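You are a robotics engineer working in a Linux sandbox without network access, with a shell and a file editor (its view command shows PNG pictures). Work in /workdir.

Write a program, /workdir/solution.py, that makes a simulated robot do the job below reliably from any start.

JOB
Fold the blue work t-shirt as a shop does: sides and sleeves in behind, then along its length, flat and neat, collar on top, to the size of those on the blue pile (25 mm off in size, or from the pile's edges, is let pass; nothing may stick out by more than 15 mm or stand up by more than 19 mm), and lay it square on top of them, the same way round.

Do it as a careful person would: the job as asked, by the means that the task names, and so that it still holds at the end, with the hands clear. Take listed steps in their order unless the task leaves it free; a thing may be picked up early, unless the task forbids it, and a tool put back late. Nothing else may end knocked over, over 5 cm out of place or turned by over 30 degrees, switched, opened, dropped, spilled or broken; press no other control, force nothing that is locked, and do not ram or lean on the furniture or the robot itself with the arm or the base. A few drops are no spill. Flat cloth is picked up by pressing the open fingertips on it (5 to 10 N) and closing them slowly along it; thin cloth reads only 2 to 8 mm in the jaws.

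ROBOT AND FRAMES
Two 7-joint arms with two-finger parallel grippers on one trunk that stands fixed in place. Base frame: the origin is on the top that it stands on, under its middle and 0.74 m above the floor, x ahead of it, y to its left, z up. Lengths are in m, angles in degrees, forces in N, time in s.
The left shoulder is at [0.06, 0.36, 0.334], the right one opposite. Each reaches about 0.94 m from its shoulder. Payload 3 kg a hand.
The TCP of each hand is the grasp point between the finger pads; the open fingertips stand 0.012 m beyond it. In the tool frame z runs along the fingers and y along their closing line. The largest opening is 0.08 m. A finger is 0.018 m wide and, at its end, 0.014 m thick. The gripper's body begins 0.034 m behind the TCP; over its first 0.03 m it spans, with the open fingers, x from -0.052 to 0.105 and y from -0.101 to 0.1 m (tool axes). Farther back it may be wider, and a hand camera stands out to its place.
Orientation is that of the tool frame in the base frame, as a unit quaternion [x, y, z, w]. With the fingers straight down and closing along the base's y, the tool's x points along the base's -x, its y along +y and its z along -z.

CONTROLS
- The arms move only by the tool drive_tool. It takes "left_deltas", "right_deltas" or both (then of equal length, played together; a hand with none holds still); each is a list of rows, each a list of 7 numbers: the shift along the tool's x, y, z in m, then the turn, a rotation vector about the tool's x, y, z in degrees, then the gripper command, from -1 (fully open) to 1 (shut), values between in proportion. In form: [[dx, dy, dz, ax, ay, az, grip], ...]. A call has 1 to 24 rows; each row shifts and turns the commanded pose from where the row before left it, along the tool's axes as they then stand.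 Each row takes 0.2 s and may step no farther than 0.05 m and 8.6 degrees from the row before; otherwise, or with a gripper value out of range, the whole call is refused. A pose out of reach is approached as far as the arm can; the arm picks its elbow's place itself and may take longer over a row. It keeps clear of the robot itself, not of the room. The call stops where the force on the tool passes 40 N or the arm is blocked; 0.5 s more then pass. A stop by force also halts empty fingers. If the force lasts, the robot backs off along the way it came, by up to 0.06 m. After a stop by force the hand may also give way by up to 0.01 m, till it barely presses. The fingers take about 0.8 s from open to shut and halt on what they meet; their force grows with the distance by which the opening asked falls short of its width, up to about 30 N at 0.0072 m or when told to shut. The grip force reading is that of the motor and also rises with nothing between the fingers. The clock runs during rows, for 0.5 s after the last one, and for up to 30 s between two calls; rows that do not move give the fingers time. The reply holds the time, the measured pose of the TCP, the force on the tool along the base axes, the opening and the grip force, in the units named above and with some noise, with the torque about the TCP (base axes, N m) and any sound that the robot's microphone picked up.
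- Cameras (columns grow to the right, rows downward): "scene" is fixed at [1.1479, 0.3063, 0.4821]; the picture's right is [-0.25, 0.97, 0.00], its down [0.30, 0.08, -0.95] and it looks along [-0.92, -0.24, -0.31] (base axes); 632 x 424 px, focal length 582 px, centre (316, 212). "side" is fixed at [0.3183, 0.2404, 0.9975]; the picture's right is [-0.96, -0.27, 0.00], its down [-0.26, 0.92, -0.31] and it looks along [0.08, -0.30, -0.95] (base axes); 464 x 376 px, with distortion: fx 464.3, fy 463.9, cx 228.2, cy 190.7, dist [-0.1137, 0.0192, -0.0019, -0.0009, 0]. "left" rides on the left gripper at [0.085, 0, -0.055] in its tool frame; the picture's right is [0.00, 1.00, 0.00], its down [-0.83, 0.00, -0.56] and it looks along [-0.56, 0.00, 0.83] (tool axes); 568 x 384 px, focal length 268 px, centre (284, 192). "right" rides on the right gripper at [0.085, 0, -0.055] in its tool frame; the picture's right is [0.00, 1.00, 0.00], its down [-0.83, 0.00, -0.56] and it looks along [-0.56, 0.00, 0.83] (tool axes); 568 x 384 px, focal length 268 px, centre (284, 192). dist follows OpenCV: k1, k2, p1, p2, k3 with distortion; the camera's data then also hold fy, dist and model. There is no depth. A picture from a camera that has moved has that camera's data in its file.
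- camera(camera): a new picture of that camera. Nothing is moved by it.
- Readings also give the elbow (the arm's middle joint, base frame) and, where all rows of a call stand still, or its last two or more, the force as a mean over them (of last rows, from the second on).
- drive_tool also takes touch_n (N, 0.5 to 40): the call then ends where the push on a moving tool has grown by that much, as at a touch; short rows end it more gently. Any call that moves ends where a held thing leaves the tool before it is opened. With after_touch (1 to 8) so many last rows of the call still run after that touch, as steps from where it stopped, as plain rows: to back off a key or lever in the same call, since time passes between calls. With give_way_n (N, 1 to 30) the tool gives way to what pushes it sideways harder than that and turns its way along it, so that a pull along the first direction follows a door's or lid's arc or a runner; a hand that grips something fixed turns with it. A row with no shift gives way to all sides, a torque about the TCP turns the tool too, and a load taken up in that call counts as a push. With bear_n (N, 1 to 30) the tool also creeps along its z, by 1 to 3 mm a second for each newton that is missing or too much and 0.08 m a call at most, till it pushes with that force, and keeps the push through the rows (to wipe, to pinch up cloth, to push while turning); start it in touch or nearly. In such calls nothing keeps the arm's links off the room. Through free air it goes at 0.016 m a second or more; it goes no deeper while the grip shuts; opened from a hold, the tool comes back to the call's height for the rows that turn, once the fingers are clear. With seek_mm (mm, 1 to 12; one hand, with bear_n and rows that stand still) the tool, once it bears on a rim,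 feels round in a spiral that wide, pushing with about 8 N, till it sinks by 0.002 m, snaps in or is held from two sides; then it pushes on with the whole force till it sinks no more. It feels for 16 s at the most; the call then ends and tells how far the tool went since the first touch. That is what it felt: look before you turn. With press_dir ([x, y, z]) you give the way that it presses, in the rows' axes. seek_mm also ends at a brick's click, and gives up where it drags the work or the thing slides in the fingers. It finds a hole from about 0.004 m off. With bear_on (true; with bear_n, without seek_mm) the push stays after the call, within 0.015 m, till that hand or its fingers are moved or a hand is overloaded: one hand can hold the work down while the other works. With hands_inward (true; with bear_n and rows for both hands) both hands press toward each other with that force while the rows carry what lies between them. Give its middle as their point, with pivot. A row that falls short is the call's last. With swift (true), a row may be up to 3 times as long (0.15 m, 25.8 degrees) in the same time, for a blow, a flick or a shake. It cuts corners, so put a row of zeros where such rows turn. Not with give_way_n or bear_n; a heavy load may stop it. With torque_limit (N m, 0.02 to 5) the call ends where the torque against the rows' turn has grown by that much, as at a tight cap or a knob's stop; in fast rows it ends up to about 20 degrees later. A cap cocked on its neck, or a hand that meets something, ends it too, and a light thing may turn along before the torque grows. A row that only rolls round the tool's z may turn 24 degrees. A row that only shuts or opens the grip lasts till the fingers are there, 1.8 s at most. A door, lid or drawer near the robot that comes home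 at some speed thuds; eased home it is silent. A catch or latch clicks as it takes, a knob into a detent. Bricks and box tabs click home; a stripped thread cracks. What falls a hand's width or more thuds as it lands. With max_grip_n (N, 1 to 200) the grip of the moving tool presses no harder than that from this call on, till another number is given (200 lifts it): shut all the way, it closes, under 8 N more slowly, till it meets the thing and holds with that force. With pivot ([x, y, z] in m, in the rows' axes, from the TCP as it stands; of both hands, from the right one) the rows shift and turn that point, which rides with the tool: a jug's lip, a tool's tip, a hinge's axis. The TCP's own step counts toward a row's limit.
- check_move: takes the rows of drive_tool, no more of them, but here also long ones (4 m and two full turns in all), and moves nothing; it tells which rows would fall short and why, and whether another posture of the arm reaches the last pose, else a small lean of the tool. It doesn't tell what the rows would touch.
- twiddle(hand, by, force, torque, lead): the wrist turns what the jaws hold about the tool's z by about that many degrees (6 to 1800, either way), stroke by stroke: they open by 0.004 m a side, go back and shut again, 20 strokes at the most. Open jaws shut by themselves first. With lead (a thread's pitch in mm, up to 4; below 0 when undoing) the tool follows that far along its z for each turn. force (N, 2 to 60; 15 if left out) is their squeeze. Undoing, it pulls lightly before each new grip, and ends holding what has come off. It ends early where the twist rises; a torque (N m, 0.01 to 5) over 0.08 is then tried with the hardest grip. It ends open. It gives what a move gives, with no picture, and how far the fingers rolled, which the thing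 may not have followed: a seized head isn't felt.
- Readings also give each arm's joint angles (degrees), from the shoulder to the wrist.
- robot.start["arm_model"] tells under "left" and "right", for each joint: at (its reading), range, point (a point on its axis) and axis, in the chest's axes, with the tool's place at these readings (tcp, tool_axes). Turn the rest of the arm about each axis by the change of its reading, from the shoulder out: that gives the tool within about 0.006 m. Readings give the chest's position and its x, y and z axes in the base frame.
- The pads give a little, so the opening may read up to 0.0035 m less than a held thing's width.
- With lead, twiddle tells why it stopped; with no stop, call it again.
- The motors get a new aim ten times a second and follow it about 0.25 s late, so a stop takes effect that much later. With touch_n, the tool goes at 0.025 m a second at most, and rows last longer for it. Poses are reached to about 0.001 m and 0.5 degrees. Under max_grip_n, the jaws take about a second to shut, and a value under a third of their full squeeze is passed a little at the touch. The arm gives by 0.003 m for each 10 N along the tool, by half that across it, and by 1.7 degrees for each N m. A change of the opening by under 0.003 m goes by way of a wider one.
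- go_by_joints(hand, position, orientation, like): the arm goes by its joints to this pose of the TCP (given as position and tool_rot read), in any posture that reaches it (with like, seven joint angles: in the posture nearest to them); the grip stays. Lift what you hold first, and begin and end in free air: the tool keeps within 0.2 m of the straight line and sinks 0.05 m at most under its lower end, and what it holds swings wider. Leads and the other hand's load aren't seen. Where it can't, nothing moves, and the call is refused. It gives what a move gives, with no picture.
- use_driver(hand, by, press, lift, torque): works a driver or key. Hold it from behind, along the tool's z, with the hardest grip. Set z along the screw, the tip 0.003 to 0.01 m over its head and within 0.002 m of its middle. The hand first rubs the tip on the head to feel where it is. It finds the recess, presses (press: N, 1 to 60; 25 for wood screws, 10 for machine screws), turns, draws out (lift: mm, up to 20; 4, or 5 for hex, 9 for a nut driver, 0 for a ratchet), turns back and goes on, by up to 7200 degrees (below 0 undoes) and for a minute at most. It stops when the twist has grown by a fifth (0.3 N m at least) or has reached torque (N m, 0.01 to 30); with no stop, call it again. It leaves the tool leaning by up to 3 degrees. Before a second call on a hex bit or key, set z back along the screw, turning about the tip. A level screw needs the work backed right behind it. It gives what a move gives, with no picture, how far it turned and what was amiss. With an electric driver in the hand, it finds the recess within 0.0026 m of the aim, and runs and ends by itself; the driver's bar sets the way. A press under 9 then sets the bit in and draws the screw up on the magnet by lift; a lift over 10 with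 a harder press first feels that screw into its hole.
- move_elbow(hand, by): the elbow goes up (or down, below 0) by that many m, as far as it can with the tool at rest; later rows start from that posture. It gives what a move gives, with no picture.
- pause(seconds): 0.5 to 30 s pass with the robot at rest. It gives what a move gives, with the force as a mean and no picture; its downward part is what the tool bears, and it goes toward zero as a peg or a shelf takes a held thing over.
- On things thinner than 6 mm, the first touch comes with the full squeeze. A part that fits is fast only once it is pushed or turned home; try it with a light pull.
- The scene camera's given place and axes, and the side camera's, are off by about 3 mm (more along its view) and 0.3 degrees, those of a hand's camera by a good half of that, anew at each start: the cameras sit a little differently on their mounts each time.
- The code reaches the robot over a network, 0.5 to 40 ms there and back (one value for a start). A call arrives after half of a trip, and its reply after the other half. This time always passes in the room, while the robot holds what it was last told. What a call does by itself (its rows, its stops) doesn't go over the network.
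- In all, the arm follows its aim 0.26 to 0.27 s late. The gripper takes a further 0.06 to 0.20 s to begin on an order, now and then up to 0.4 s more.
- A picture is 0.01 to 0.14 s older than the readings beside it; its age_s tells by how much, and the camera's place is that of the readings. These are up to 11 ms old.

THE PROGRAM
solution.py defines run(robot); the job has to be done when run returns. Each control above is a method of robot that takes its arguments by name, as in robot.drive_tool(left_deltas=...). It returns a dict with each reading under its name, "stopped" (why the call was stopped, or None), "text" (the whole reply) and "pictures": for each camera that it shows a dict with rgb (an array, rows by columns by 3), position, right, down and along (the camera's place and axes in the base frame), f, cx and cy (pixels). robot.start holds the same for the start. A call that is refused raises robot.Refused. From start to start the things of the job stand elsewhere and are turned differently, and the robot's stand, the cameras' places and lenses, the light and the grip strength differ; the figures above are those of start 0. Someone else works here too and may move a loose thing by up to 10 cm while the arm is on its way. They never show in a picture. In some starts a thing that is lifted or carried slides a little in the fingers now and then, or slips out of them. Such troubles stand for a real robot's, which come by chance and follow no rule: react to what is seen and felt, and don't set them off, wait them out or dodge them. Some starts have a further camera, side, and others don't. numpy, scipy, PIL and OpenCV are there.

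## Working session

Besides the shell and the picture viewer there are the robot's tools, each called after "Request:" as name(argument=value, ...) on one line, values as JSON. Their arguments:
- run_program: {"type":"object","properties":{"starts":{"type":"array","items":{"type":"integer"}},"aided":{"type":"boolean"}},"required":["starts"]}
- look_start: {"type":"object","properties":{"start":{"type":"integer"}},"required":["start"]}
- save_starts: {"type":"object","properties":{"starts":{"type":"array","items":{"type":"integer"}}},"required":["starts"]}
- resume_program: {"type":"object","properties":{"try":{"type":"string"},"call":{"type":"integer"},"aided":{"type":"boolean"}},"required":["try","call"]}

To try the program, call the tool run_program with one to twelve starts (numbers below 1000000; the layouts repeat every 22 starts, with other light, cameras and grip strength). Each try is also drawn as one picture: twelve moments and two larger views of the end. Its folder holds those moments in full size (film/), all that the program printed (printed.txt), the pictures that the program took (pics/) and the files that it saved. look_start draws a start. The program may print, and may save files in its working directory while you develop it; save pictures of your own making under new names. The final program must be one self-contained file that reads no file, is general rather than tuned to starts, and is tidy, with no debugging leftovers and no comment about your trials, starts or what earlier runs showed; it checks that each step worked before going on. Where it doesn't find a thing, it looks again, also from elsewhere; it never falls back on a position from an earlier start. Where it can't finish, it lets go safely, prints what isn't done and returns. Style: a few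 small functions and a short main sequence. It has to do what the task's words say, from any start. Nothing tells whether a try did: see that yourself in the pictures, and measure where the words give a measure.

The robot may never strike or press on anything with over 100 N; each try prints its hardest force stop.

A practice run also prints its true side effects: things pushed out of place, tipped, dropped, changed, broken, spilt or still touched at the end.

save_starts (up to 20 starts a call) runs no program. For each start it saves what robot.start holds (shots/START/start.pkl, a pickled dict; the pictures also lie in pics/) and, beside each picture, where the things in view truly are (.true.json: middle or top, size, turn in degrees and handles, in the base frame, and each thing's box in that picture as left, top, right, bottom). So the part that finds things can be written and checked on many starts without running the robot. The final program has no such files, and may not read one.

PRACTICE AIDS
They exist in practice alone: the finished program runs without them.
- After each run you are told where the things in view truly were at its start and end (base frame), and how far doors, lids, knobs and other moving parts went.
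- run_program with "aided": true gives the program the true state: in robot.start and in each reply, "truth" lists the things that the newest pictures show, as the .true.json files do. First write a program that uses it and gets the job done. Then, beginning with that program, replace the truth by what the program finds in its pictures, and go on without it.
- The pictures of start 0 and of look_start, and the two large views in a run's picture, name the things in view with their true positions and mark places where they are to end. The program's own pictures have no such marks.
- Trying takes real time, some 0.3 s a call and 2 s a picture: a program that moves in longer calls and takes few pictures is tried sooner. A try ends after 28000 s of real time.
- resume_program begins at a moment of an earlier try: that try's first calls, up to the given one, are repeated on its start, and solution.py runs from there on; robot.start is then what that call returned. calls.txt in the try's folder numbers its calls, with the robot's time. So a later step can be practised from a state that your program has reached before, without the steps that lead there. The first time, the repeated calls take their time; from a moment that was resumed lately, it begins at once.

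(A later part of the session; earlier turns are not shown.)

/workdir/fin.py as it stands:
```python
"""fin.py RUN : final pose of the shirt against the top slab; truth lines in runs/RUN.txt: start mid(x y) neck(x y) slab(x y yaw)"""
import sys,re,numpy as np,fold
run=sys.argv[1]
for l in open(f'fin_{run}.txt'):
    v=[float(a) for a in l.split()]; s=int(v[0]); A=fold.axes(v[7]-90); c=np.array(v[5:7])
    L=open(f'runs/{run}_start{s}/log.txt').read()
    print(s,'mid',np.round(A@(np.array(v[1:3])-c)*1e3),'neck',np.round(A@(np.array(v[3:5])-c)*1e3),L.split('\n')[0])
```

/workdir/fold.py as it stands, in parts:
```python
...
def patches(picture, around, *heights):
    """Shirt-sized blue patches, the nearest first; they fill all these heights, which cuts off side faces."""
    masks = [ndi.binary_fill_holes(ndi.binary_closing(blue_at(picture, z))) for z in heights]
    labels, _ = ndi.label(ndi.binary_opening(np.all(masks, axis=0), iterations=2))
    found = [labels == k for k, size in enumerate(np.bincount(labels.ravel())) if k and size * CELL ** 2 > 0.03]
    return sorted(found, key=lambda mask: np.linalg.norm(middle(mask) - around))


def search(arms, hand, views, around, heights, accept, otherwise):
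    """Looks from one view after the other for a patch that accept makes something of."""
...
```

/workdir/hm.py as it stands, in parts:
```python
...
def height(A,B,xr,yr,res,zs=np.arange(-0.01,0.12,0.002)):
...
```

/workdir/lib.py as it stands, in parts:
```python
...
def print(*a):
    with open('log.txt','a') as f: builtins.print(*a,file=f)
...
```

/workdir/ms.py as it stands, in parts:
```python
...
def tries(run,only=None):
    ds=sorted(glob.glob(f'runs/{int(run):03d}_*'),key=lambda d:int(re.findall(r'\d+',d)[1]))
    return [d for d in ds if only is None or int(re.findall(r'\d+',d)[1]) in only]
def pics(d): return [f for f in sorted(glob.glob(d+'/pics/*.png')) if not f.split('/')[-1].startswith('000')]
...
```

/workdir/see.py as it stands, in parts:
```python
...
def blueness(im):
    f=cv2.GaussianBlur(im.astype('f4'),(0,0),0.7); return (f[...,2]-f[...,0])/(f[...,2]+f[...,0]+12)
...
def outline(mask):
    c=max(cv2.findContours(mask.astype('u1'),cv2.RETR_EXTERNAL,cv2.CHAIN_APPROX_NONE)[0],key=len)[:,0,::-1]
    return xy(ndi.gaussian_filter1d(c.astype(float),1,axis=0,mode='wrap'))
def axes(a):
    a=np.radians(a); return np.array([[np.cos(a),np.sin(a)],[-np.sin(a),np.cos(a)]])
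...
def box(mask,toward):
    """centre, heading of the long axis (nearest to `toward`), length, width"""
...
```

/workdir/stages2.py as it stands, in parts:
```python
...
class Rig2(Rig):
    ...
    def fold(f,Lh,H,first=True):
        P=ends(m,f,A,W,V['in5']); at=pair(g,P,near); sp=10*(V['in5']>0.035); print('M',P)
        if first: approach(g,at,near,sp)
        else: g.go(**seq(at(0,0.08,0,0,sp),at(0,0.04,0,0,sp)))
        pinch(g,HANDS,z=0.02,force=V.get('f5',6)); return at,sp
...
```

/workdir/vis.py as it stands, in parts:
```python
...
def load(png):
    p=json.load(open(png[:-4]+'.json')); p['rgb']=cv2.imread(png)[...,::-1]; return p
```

View /workdir/runs/033_start763858/film.png

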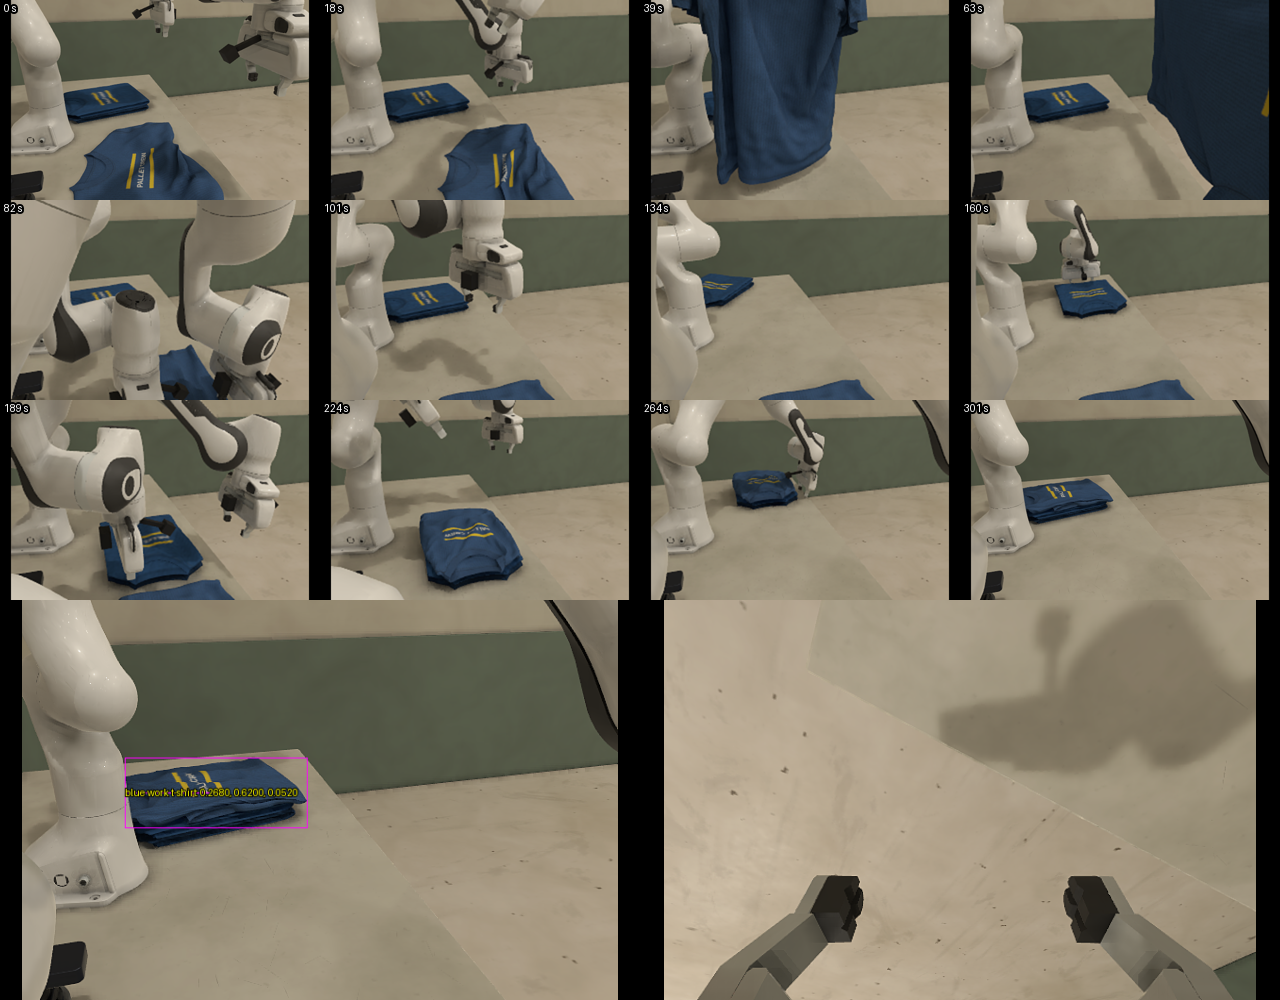

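```bash
cd /workdir; cat > judge.py <<'E'
"""judge.py RUN [starts]: stack against the top slab, from the program's own pictures -> pics/s1.png (top views), s2.png (heights), s3.png (end), s4.png (packets)"""
import sys,re,cv2,numpy as np,vis,ms,hm,fold
from scipy import ndimage as ndi
from see import blueness
run=sys.argv[1]; only=[int(a) for a in sys.argv[2].split(',')] if len(sys.argv)>2 else None
T=[];Hs=[];E=[];K=[]
def put(im,t,y=16,c=(0,0,255)): cv2.putText(im,t,(30,y+14),0,.5,c,1)
for d in ms.tries(run,only):
    s=d.split('start')[1]; P=ms.pics(d); k=max(i for i,f in enumerate(P) if 'right' in f)
    while 'right' in P[k-1]: k-=1
    j=next(i for i in range(k,len(P)) if 'left' in P[i])
    R,Lf,pk,pl=vis.load(P[k]),vis.load(P[j]),vis.load(P[k-1]),vis.load(P[k-2])
    slab=fold.box(fold.patches(pl,[0.37,0.2],0.039)[0],90); A=fold.axes(slab.heading); q=(fold.outline(slab.mask)-slab.centre)@A.T
    far=np.percentile(q[abs(q[:,1])<0.1,0],90); c=slab.centre+(far-0.186)*A[0]
    rect=c+np.array([[-.186,-.143],[.186,-.143],[.186,.143],[-.186,.143]])@A
    xr,yr,res=(c[0]-0.19,c[0]+0.19),(c[1]-0.24,c[1]+0.24),0.00105
    H,Tx=hm.height(Lf,R,xr,yr,res,np.arange(0.0,0.11,0.002))
    m=ndi.binary_fill_holes(blueness(Tx[...,::-1])>0.13); e=ndi.binary_erosion(m,iterations=10)
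    def draw(im):
        cv2.polylines(im,[np.round((rect[:,::-1]-[yr[0],xr[0]])/res).astype('i4')],True,(0,255,255),1); return im
    im=vis.top(Lf,0.052,xr,yr,res); im=draw((255*(im/255.)**0.65).astype('u1'))
    masks=[fold.patches(p,c,0.052)[0] for p in (R,Lf)]; q=(fold.outline(masks[0]&masks[1])-c)@A.T
    ext=np.array([-q[:,0].min()-.186,q[:,0].max()-.186,q[:,1].max()-.143,-q[:,1].min()-.143])*1e3
    put(im,f'{s} tips {ext[0]:+.0f} fold {ext[1]:+.0f} sides {ext[2]:+.0f} {ext[3]:+.0f}'); T.append(im)
    h=cv2.applyColorMap(np.clip((H-0.039)/0.06*255,0,255).astype('u1'),cv2.COLORMAP_TURBO); h[~m]=255
    med,top=np.median(H[e])*1e3,np.percentile(H[e],99.7)*1e3; put(h,f'{s} med {med:.0f} max {top:.0f}',0,(0,0,0)); Hs.append(draw(h))
    pm=fold.patches(pk,fold.WORK,0.012)[0]; b=fold.box(pm,90); q=(fold.outline(pm)-b.centre)@fold.axes(b.heading).T; out=max(abs(q[:,1]).max()-b.width/2,q[:,0].max()-b.length/2)
    im=vis.top(pk,0.015,(0.18,0.56),(-0.45,0.03),res); im=(255*(im/255.)**0.65).astype('u1'); put(im,f'{s} {b.length*1e3:.0f} x {b.width*1e3:.0f} out {out*1e3:.0f}'); K.append(im)
    F=vis.load(P[-1]); f=fold.box(fold.patches(F,[0.27,0.63],0.01,0.029)[0]); im=vis.top(F,0.052,(f.centre[0]-0.23,f.centre[0]+0.23),(f.centre[1]-0.23,f.centre[1]+0.23),res); im=(255*(im/255.)**0.65).astype('u1')
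    g=fold.box(fold.patches(vis.load(P[0]),[0.27,0.63],0.01,0.029)[0]); put(im,f'{s} pile off {np.linalg.norm(f.centre-g.centre)*1e3:.0f} mm {f.heading-g.heading:+.1f} deg'); E.append(im)
    print(s,f'packet {b.length*1e3:.0f}x{b.width*1e3:.0f} out {out*1e3:.0f} | beyond slab tips/fold/sides',np.round(ext).astype(int),f'| top med {med:.0f} max {top:.0f} | pile off {np.linalg.norm(f.centre-g.centre)*1e3:.0f} mm {f.heading-g.heading:+.1f}')
for n,ims in enumerate((T,Hs,E,K),1):
    h,w=min(i.shape[0] for i in ims),min(i.shape[1] for i in ims); ims=[i[:h,:w] for i in ims]
    while len(ims)%4: ims.append(0*ims[0])
    cv2.imwrite(f'pics/s{n}.png',np.vstack([np.hstack(ims[i:i+4]) for i in range(0,len(ims),4)]))
E
time python judge.py 033
```

```text
104256 packet 384x284 out 4 | beyond slab tips/fold/sides [-18  20   4  -3] | top med 61 max 95 | pile off 21 mm -1.0
409076 packet 380x280 out 3 | beyond slab tips/fold/sides [-15  19   4  -8] | top med 64 max 80 | pile off 21 mm -4.2
436600 packet 394x283 out 5 | beyond slab tips/fold/sides [-5 21  5 -4] | top med 72 max 88 | pile off 18 mm -4.3
448095 packet 389x271 out 2 | beyond slab tips/fold/sides [ -3  15  -2 -10] | top med 59 max 96 | pile off 22 mm -3.0
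598761 packet 389x279 out 3 | beyond slab tips/fold/sides [-12  21   6  -5] | top med 59 max 91 | pile off 17 mm +1.1
644167 packet 383x276 out 2 | beyond slab tips/fold/sides [-15  17  -1 -10] | top med 55 max 105 | pile off 13 mm +1.0
695645 packet 383x272 out 4 | beyond slab tips/fold/sides [-10  14  -4 -11] | top med 46 max 80 | pile off 18 mm +0.4
717478 packet 384x278 out 3 | beyond slab tips/fold/sides [-10  17  -2  -6] | top med 70 max 81 | pile off 17 mm -3.0
749403 packet 391x282 out 9 | beyond slab tips/fold/sides [-1  8  1  2] | top med 64 max 78 | pile off 14 mm +2.7
763858 packet 384x282 out 1 | beyond slab tips/fold/sides [-10  11  -7  -6] | top med 64 max 102 | pile off 16 mm +2.1
918626 packet 387x305 out 3 | beyond slab tips/fold/sides [-4 18 12  8] | top med 50 max 64 | pile off 5 mm -8.3
972415 packet 382x288 out 3 | beyond slab tips/fold/sides [-10  14  12  -2] | top med 49 max 62 | pile off 20 mm -3.2
real	0m14.310s
user	0m14.427s
sys	0m0.860s
```

View /workdir/pics/s1.png

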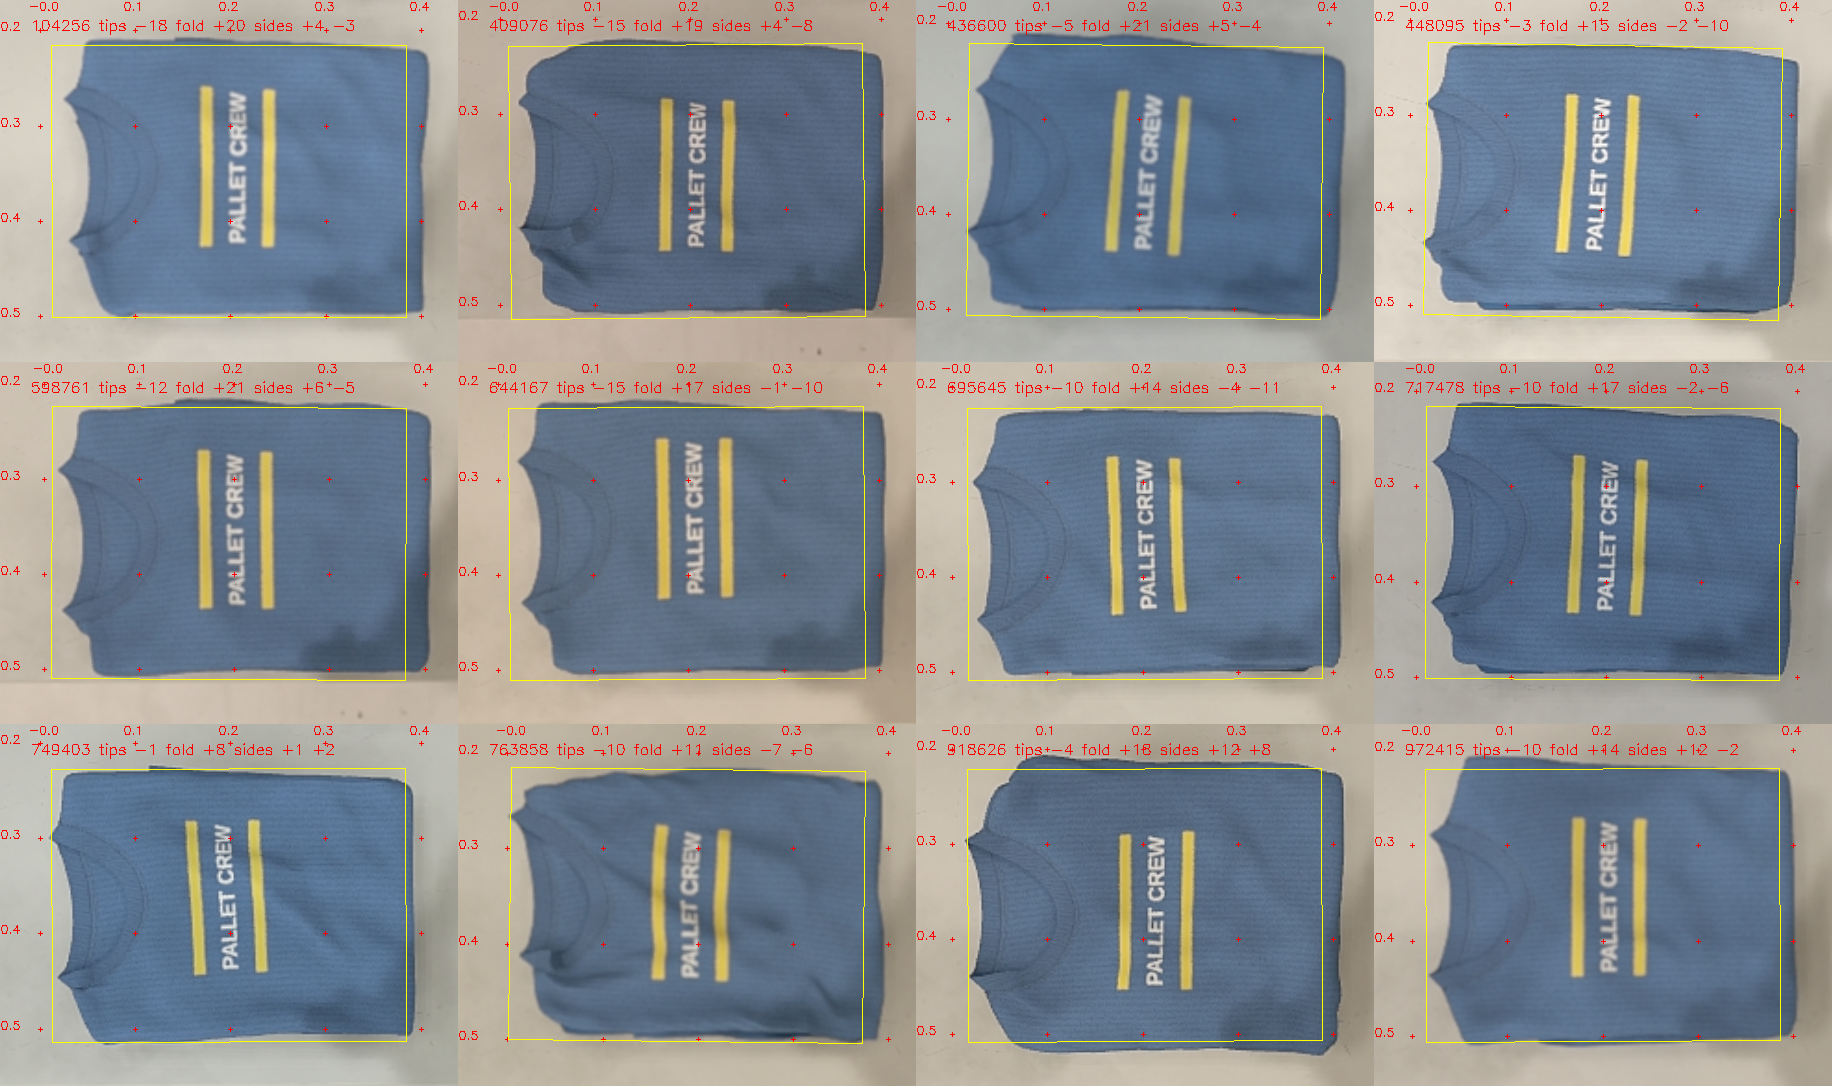

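View /workdir/pics/s2.png

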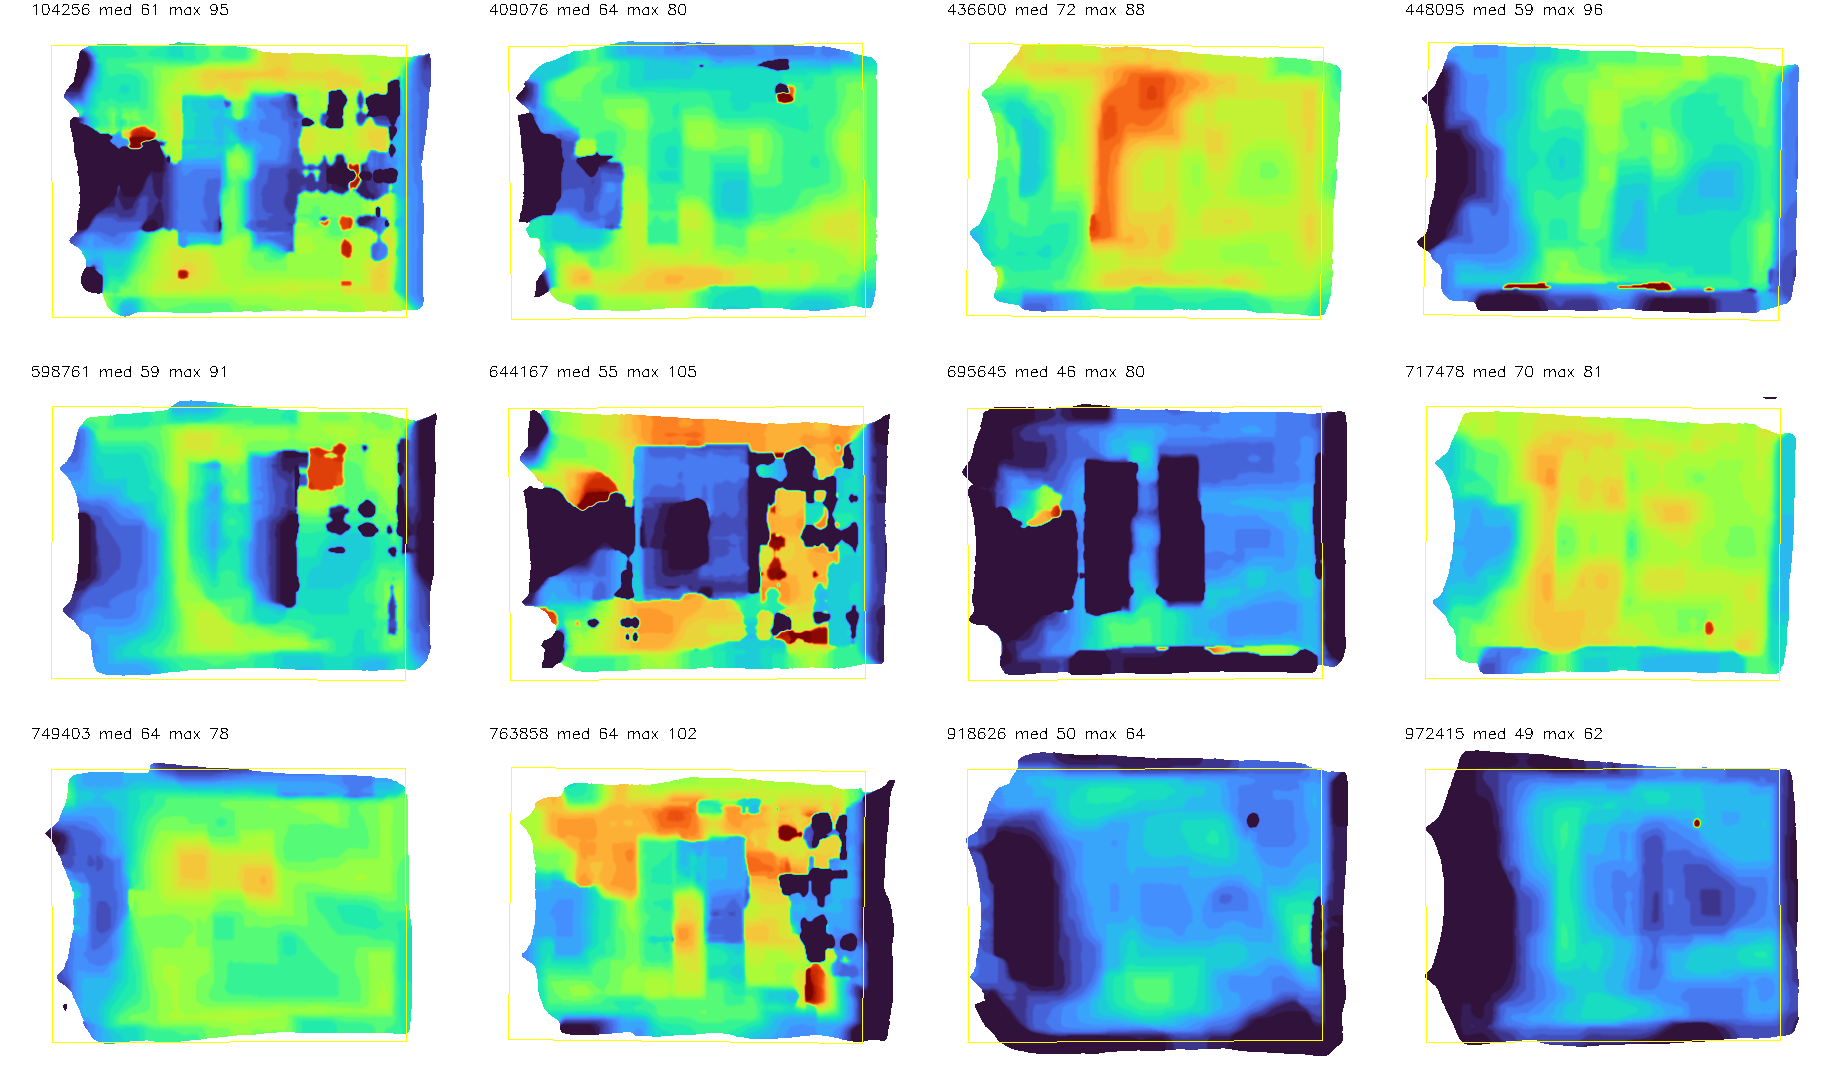

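```bash
cd /workdir; cat fin_031.txt; python fin.py 031; grep -E "pic|box|AFTER" runs/031_start3/log.txt | sed -n 12,60p | cut -c1-200; cat shots/3/pics/000_scene.true.json | python -c "
import json,sys
T=json.load(sys.stdin); T=T['things'] if isinstance(T,dict) else T
for t in T: print(t)"
```

```text
1 .274 .696 .084 .65 .249 .692 105
2 .227 .605 .03 .598 .206 .608 92
3 .238 .645 .045 .6 .225 .64 102
5 .283 .629 .084 .606 .258 .626 99
6 .323 .611 .114 .585 .294 .607 97
7 .274 .624 .101 .562 .245 .616 107
8 .301 .677 .107 .68 .277 .68 88
9 .236 .648 .04 .644 .223 .641 95
10 .264 .627 .068 .649 .238 .627 89
11 .218 .627 .029 .632 .195 .625 93
1 mid [25. -3.] neck [-170.    2.] 1 B {'HEM_OFF': 0.11}
2 mid [21. -4.] neck [-176.   -4.] 2 C {}
3 mid [14.  2.] neck [-184.   -2.] 3 A {'HEM_OFF': 0.11}
5 mid [25. -1.] neck [-175.    7.] 5 C {'HEM_OFF': 0.11}
6 mid [29.  0.] neck [-181.    0.] 6 A {}
7 mid [30. -1.] neck [-153.  -10.] 7 B {'HEM_OFF': 0.11}
8 mid [24. -2.] neck [-170.   -6.] 8 C {}
9 mid [14.  6.] neck [-182.   19.] 9 A {'HEM_OFF': 0.11}
10 mid [26.  0.] neck [-170.   19.] 10 B {}
11 mid [23.  1.] neck [-165.   16.] 11 C {'HEM_OFF': 0.11}
  pic 9 left see_packet:576 ('top', 0.041)
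    box [ 0.373 -0.21 ] 92.261 0.397 0.292
  pic 10 left fetch:416 ('top', 0.041)
    box [0.237 0.64 ] 10.722 0.353 0.28
  pic 11 left confirm:266 ('top', 0.041) ([0.234, 0.637, 0.029], 100.0) ([0.22, 0.622, 0.009], 98.0)
  pic 12 left push:410 ('top', 0.041)
    box [0.124 0.796] 54.77 0.357 0.281
  pic 13 left push:410 ('top', 0.041)
    box [0.37  0.729] 92.368 0.356 0.279
  pic 14 left push:410 ('top', 0.041)
    box [0.371 0.221] 89.342 0.355 0.277
  pic 15 left see_packet:576 ('top', 0.041)
    box [ 0.373 -0.21 ] 92.255 0.398 0.292
   AFTER base
  pic 16 scene lay_on_pile:599 ('top', 0.076)
   AFTER pat 0 0
  pic 17 scene lay_on_pile:599 ('top', 0.069)
   AFTER pat 0.04 0
  pic 18 scene lay_on_pile:599 ('top', 0.069)
   AFTER pat -0.028 0
  pic 19 scene lay_on_pile:599 ('top', 0.068)
   AFTER pat 0 -0.04
  pic 20 scene lay_on_pile:599 ('top', 0.069)
  pic 21 right check_stack:607 ('top', 0.069) ([0.372, 0.219, 0.029], 179.0) ([0.373, 0.207, 0.009], 178.0)
  pic 22 right check_stack:607 ('top', 0.069) ([0.372, 0.219, 0.029], 179.0) ([0.373, 0.207, 0.009], 178.0)
    box [0.372 0.211] 89.278 0.383 0.294
  pic 23 left put_back:430 ('top', 0.069)
    box [0.367 0.215] 89.574 0.404 0.311
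  pic 24 left push:410 ('top', 0.068)
    box [0.385 0.714] 90.609 0.398 0.312
  pic 25 left push:410 ('top', 0.068)
    box [0.12  0.794] 54.445 0.396 0.315
  pic 26 left push:410 ('top', 0.068)
    box [0.218 0.643] 13.381 0.397 0.31
  pic 27 left  ('top', 0.068) ([0.225, 0.64, 0.029], 102.0) ([0.218, 0.635, 0.009], 101.0)
  pic 28 left  ('top', 0.068) ([0.225, 0.64, 0.029], 102.0) ([0.218, 0.635, 0.009], 101.0)
{'name': 'blue work t-shirt', 'centre': [0.351, 0.114, 0.016], 'corners': [[0.511, 0.303, 0.016], [0.302, 0.381, 0.003], [0.106, 0.007, 0.002], [0.416, -0.122, 0.019]], 'top_z': 0.058, 'own_corners': [[0.356, -0.15, 0.002], [0.377, 0.302, 0.002], [0.417, 0.297, 0.029], [0.232, -0.05, 0.001]], 'lies_open': 0.45, 'neck': [0.173, 0.229, 0.002], 'box': [132, 264, 441, 421]}
{'name': 'folded work t-shirt', 'centre': [0.234, 0.637, 0.029], 'size': [0.286, 0.372, 0.02], 'yaw': 100.0, 'tilt': 0, 'foot_top_z': [0.02, 0.039], 'box': [534, 317, 632, 424]}
{'name': 'folded work t-shirt', 'centre': [0.22, 0.622, 0.009], 'size': [0.286, 0.372, 0.02], 'yaw': 98.0, 'tilt': 0, 'foot_top_z': [-0.004, 0.022], 'box': [523, 330, 545, 424]}
```

```bash
cd /workdir; cat > cal.py <<'E'
import sys,re,cv2,numpy as np,vis,ms,fold
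ims=[];ims2=[]
for d in ms.tries('031'):
    s=d.split('start')[1]; P=ms.pics(d); L=open(d+'/log.txt').read()
    m=re.search(r"pic (\d+) right check_stack:\d+ \('top', [\d.]+\) \((\[.*?\]), ([-\d.]+)\) \((\[.*?\]), ([-\d.]+)\)",L)
    if not m: continue
    k=int(m.group(1)); c=np.array(eval(m.group(2)))[:2]; yaw=float(m.group(3))%180; yaw=yaw-90 if yaw>90 else yaw+90
    i=int(re.findall(r'pic (\d+) left see_packet',L)[-1])-1; pl=vis.load(P[i]); A=fold.axes(yaw)
    mask=fold.patches(pl,[0.37,0.2],0.039)[0]; q=(fold.outline(mask)-c)@A.T
    b=fold.box(fold.patches(pl,[0.37,0.2],0.01,0.029)[0],90)
    R=vis.load(P[k]); Lf=vis.load(P[k+2]); ms2=[fold.patches(p,c,0.052)[0] for p in (R,Lf)]; r=(fold.outline(ms2[0]&ms2[1])-c)@A.T
    print(s,'slab outline at 0.039: tips',round(q[:,0].min()*1e3),'far',round(np.percentile(q[abs(q[:,1])<0.1,0],90)*1e3),'sides',np.round(np.percentile(q[:,1],[5,95])*1e3),'| prog box',np.round(A@(b.centre-c)*1e3),round(b.heading-yaw,1),'| stack',np.round(np.array([r[:,0].min(),r[:,0].max(),r[:,1].min(),r[:,1].max()])*1e3))
    rect=c+np.array([[-.186,-.143],[.186,-.143],[.186,.143],[-.186,.143]])@A
    xr,yr,res=(c[0]-0.19,c[0]+0.19),(c[1]-0.24,c[1]+0.24),0.00105
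    for p,z,out in ((pl,0.039,ims),(Lf,0.052,ims2)):
        im=vis.top(p,z,xr,yr,res); im=(255*(im/255.)**0.65).astype('u1'); cv2.polylines(im,[np.round((rect[:,::-1]-[yr[0],xr[0]])/res).astype('i4')],True,(0,255,255),1); cv2.putText(im,s,(30,30),0,.6,(0,0,255),2); out.append(im[:360,:456])
cv2.imwrite('pics/s.png',np.vstack([np.hstack(ims[:4]),np.hstack(ims2[:4]),np.hstack(ims2[4:8])]))
E
python cal.py
```

```text
0 slab outline at 0.039: tips -174 far 172 sides [-135.  135.] | prog box [-1.  1.] -0.6 | stack [-195.  192. -149.  157.]
1 slab outline at 0.039: tips -171 far 177 sides [-140.  134.] | prog box [ 2. -1.] -0.4 | stack [-186.  193. -154.  146.]
2 slab outline at 0.039: tips -176 far 170 sides [-138.  132.] | prog box [-3. -2.] -0.1 | stack [-189.  168. -158.  146.]
3 slab outline at 0.039: tips -173 far 177 sides [-137.  135.] | prog box [2. 1.] 0.3 | stack [-198.  185. -150.  148.]
4 slab outline at 0.039: tips -173 far 175 sides [-140.  133.] | prog box [ 1. -0.] 0.7 | stack [-195.  194. -159.  139.]
5 slab outline at 0.039: tips -170 far 176 sides [-134.  137.] | prog box [3. 4.] -0.3 | stack [-188.  190. -154.  150.]
6 slab outline at 0.039: tips -170 far 175 sides [-134.  136.] | prog box [2. 2.] -0.4 | stack [-192.  193. -140.  138.]
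7 slab outline at 0.039: tips -175 far 171 sides [-135.  135.] | prog box [-1.  1.] -0.5 | stack [-176.  187. -157.  155.]
8 slab outline at 0.039: tips -173 far 171 sides [-134.  134.] | prog box [-1.  1.] 0.1 | stack [-192.  175. -152.  146.]
9 slab outline at 0.039: tips -176 far 170 sides [-134.  136.] | prog box [-3.  3.] 0.7 | stack [-193.  184. -128.  154.]
10 slab outline at 0.039: tips -172 far 178 sides [-141.  135.] | prog box [ 3. -1.] 0.0 | stack [-188.  200. -151.  151.]
11 slab outline at 0.039: tips -174 far 174 sides [-139.  133.] | prog box [ 1. -2.] 0.4 | stack [-183.  176. -145.  145.]
```

View /workdir/pics/s.png

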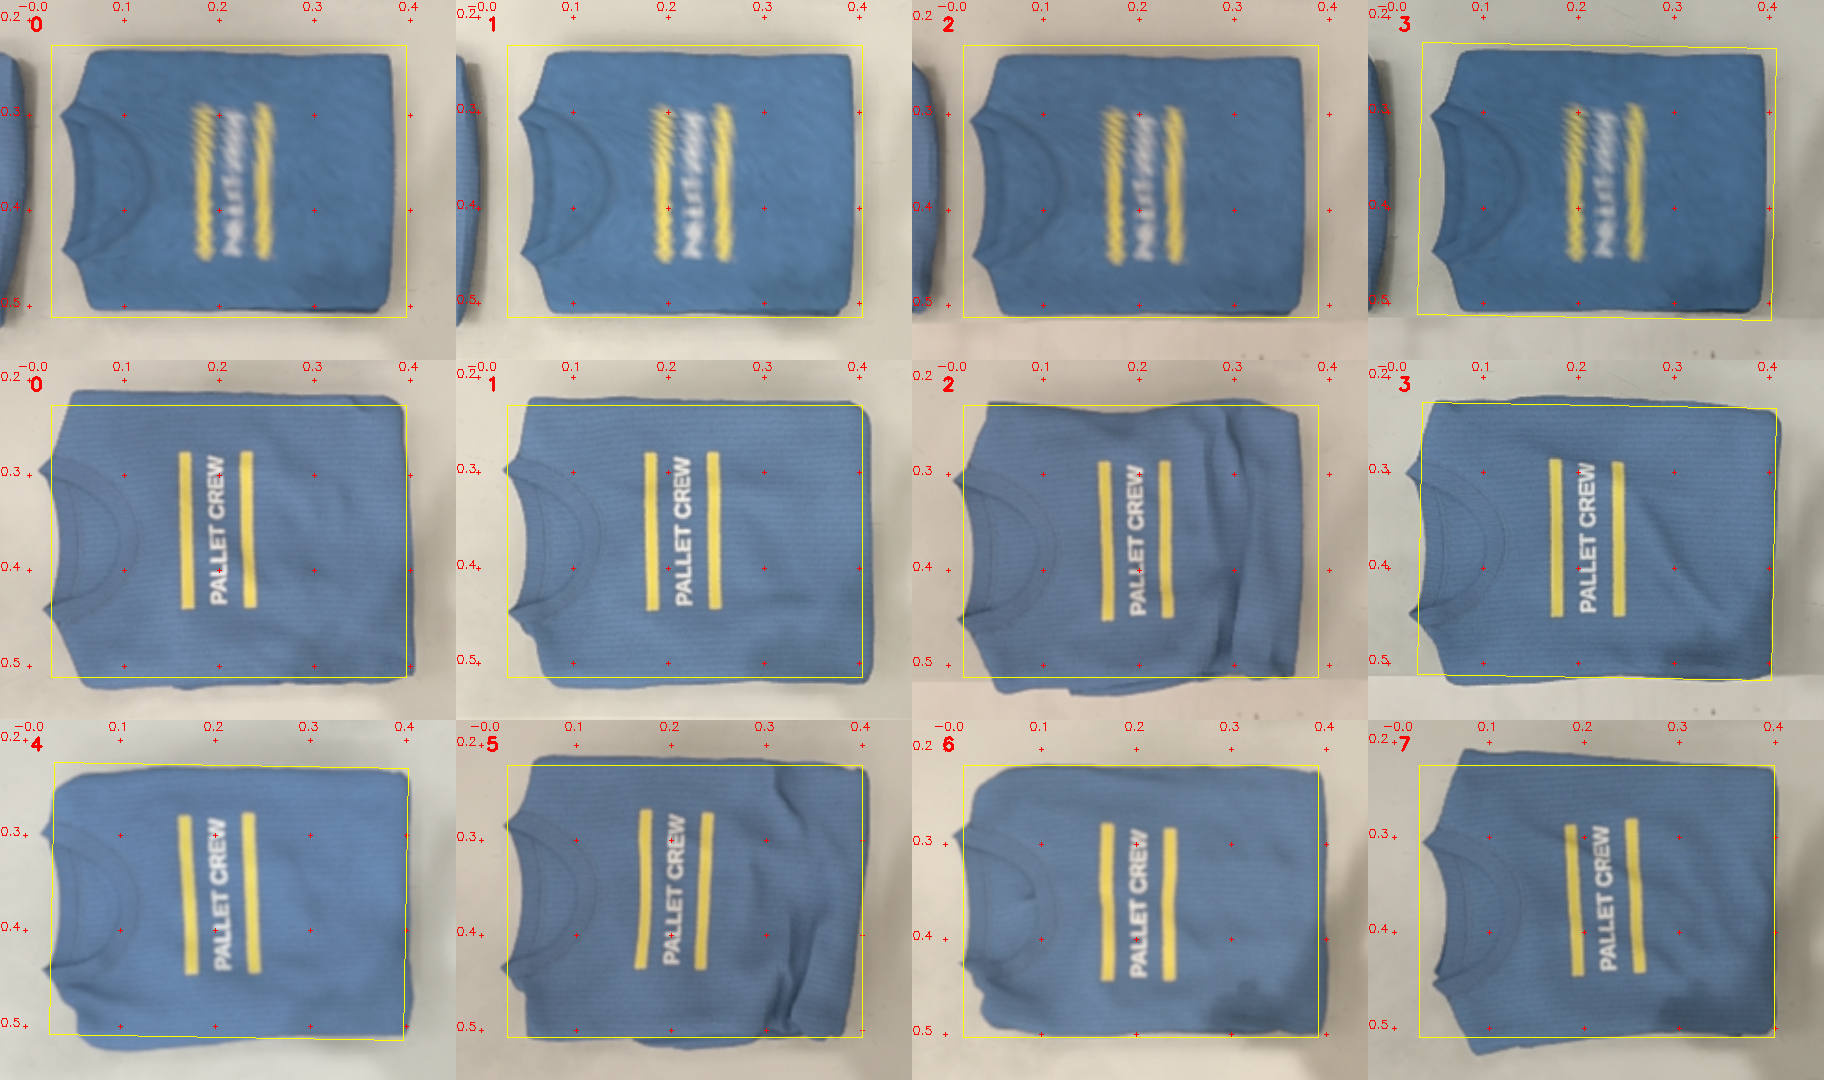

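```bash
cd /workdir; python - <<'E'
s=open('judge.py').read()
a=s.index("    slab=fold.box("); b=s.index("    rect=c+")
s=s[:a]+"    slab=fold.box(fold.patches(pl,[0.37,0.2],0.01,0.029)[0],90); A=fold.axes(slab.heading); c=slab.centre\n"+s[b:]
s=s.replace("ext=np.array([-q[:,0].min()-.186,","ext=np.array([-q[:,0].min()+0.004-.186,")
s=s.replace("H,Tx=hm.height(Lf,R,xr,yr,res,np.arange(0.0,0.11,0.002))","H,Tx=hm.height(R,vis.load(P[k+1]),xr,yr,res,np.arange(0.0,0.11,0.002))")
s=s.replace("| top med","size {372+ext[0]+ext[1]:.0f}x{286+ext[2]+ext[3]:.0f} | top med")
s=s.replace("T=[];Hs=[];E=[];K=[]","T=[];Hs=[];E=[];K=[];S=[]").replace("(T,Hs,E,K)","(T,Hs,E,K,S)")
s=s.replace("    F=vis.load(P[-1])","    i=[i for i,f in enumerate(P) if 'right' in f and i<k][-1]+2; im=vis.top(vis.load(P[i]),0.008,(0.12,0.6),(-0.54,0.28),0.0018); im=(255*(im/255.)**0.65).astype('u1'); put(im,s); S.append(im)\n    F=vis.load(P[-1])")
open('judge.py','w').write(s)
E
python judge.py 033 | cut -d'|' -f1,2,4
```

```text
104256 packet 384x284 out 4 | beyond slab tips/fold/sides [-3  9  3 -2] size 378x287 | pile off 21 mm -1.0
409076 packet 380x280 out 3 | beyond slab tips/fold/sides [ 3  5  2 -6] size 380x283 | pile off 21 mm -4.2
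436600 packet 394x283 out 5 | beyond slab tips/fold/sides [10 10  3 -3] size 392x286 | pile off 18 mm -4.3
448095 packet 389x271 out 2 | beyond slab tips/fold/sides [13  4 -4 -9] size 388x273 | pile off 22 mm -3.0
598761 packet 389x279 out 3 | beyond slab tips/fold/sides [ 5  8  4 -3] size 385x287 | pile off 17 mm +1.1
644167 packet 383x276 out 2 | beyond slab tips/fold/sides [ 1  4 -3 -8] size 377x275 | pile off 13 mm +1.0
695645 packet 383x272 out 4 | beyond slab tips/fold/sides [  8  -1  -6 -10] size 379x270 | pile off 18 mm +0.4
717478 packet 384x278 out 3 | beyond slab tips/fold/sides [ 5  5 -3 -4] size 382x278 | pile off 17 mm -3.0
749403 packet 391x282 out 9 | beyond slab tips/fold/sides [15 -5  0  3] size 382x289 | pile off 14 mm +2.7
763858 packet 384x282 out 1 | beyond slab tips/fold/sides [ 7 -2 -9 -4] size 377x273 | pile off 16 mm +2.1
918626 packet 387x305 out 3 | beyond slab tips/fold/sides [11  8 10  9] size 391x305 | pile off 5 mm -8.3
972415 packet 382x288 out 3 | beyond slab tips/fold/sides [ 7  1 11  0] size 380x297 | pile off 20 mm -3.2
```

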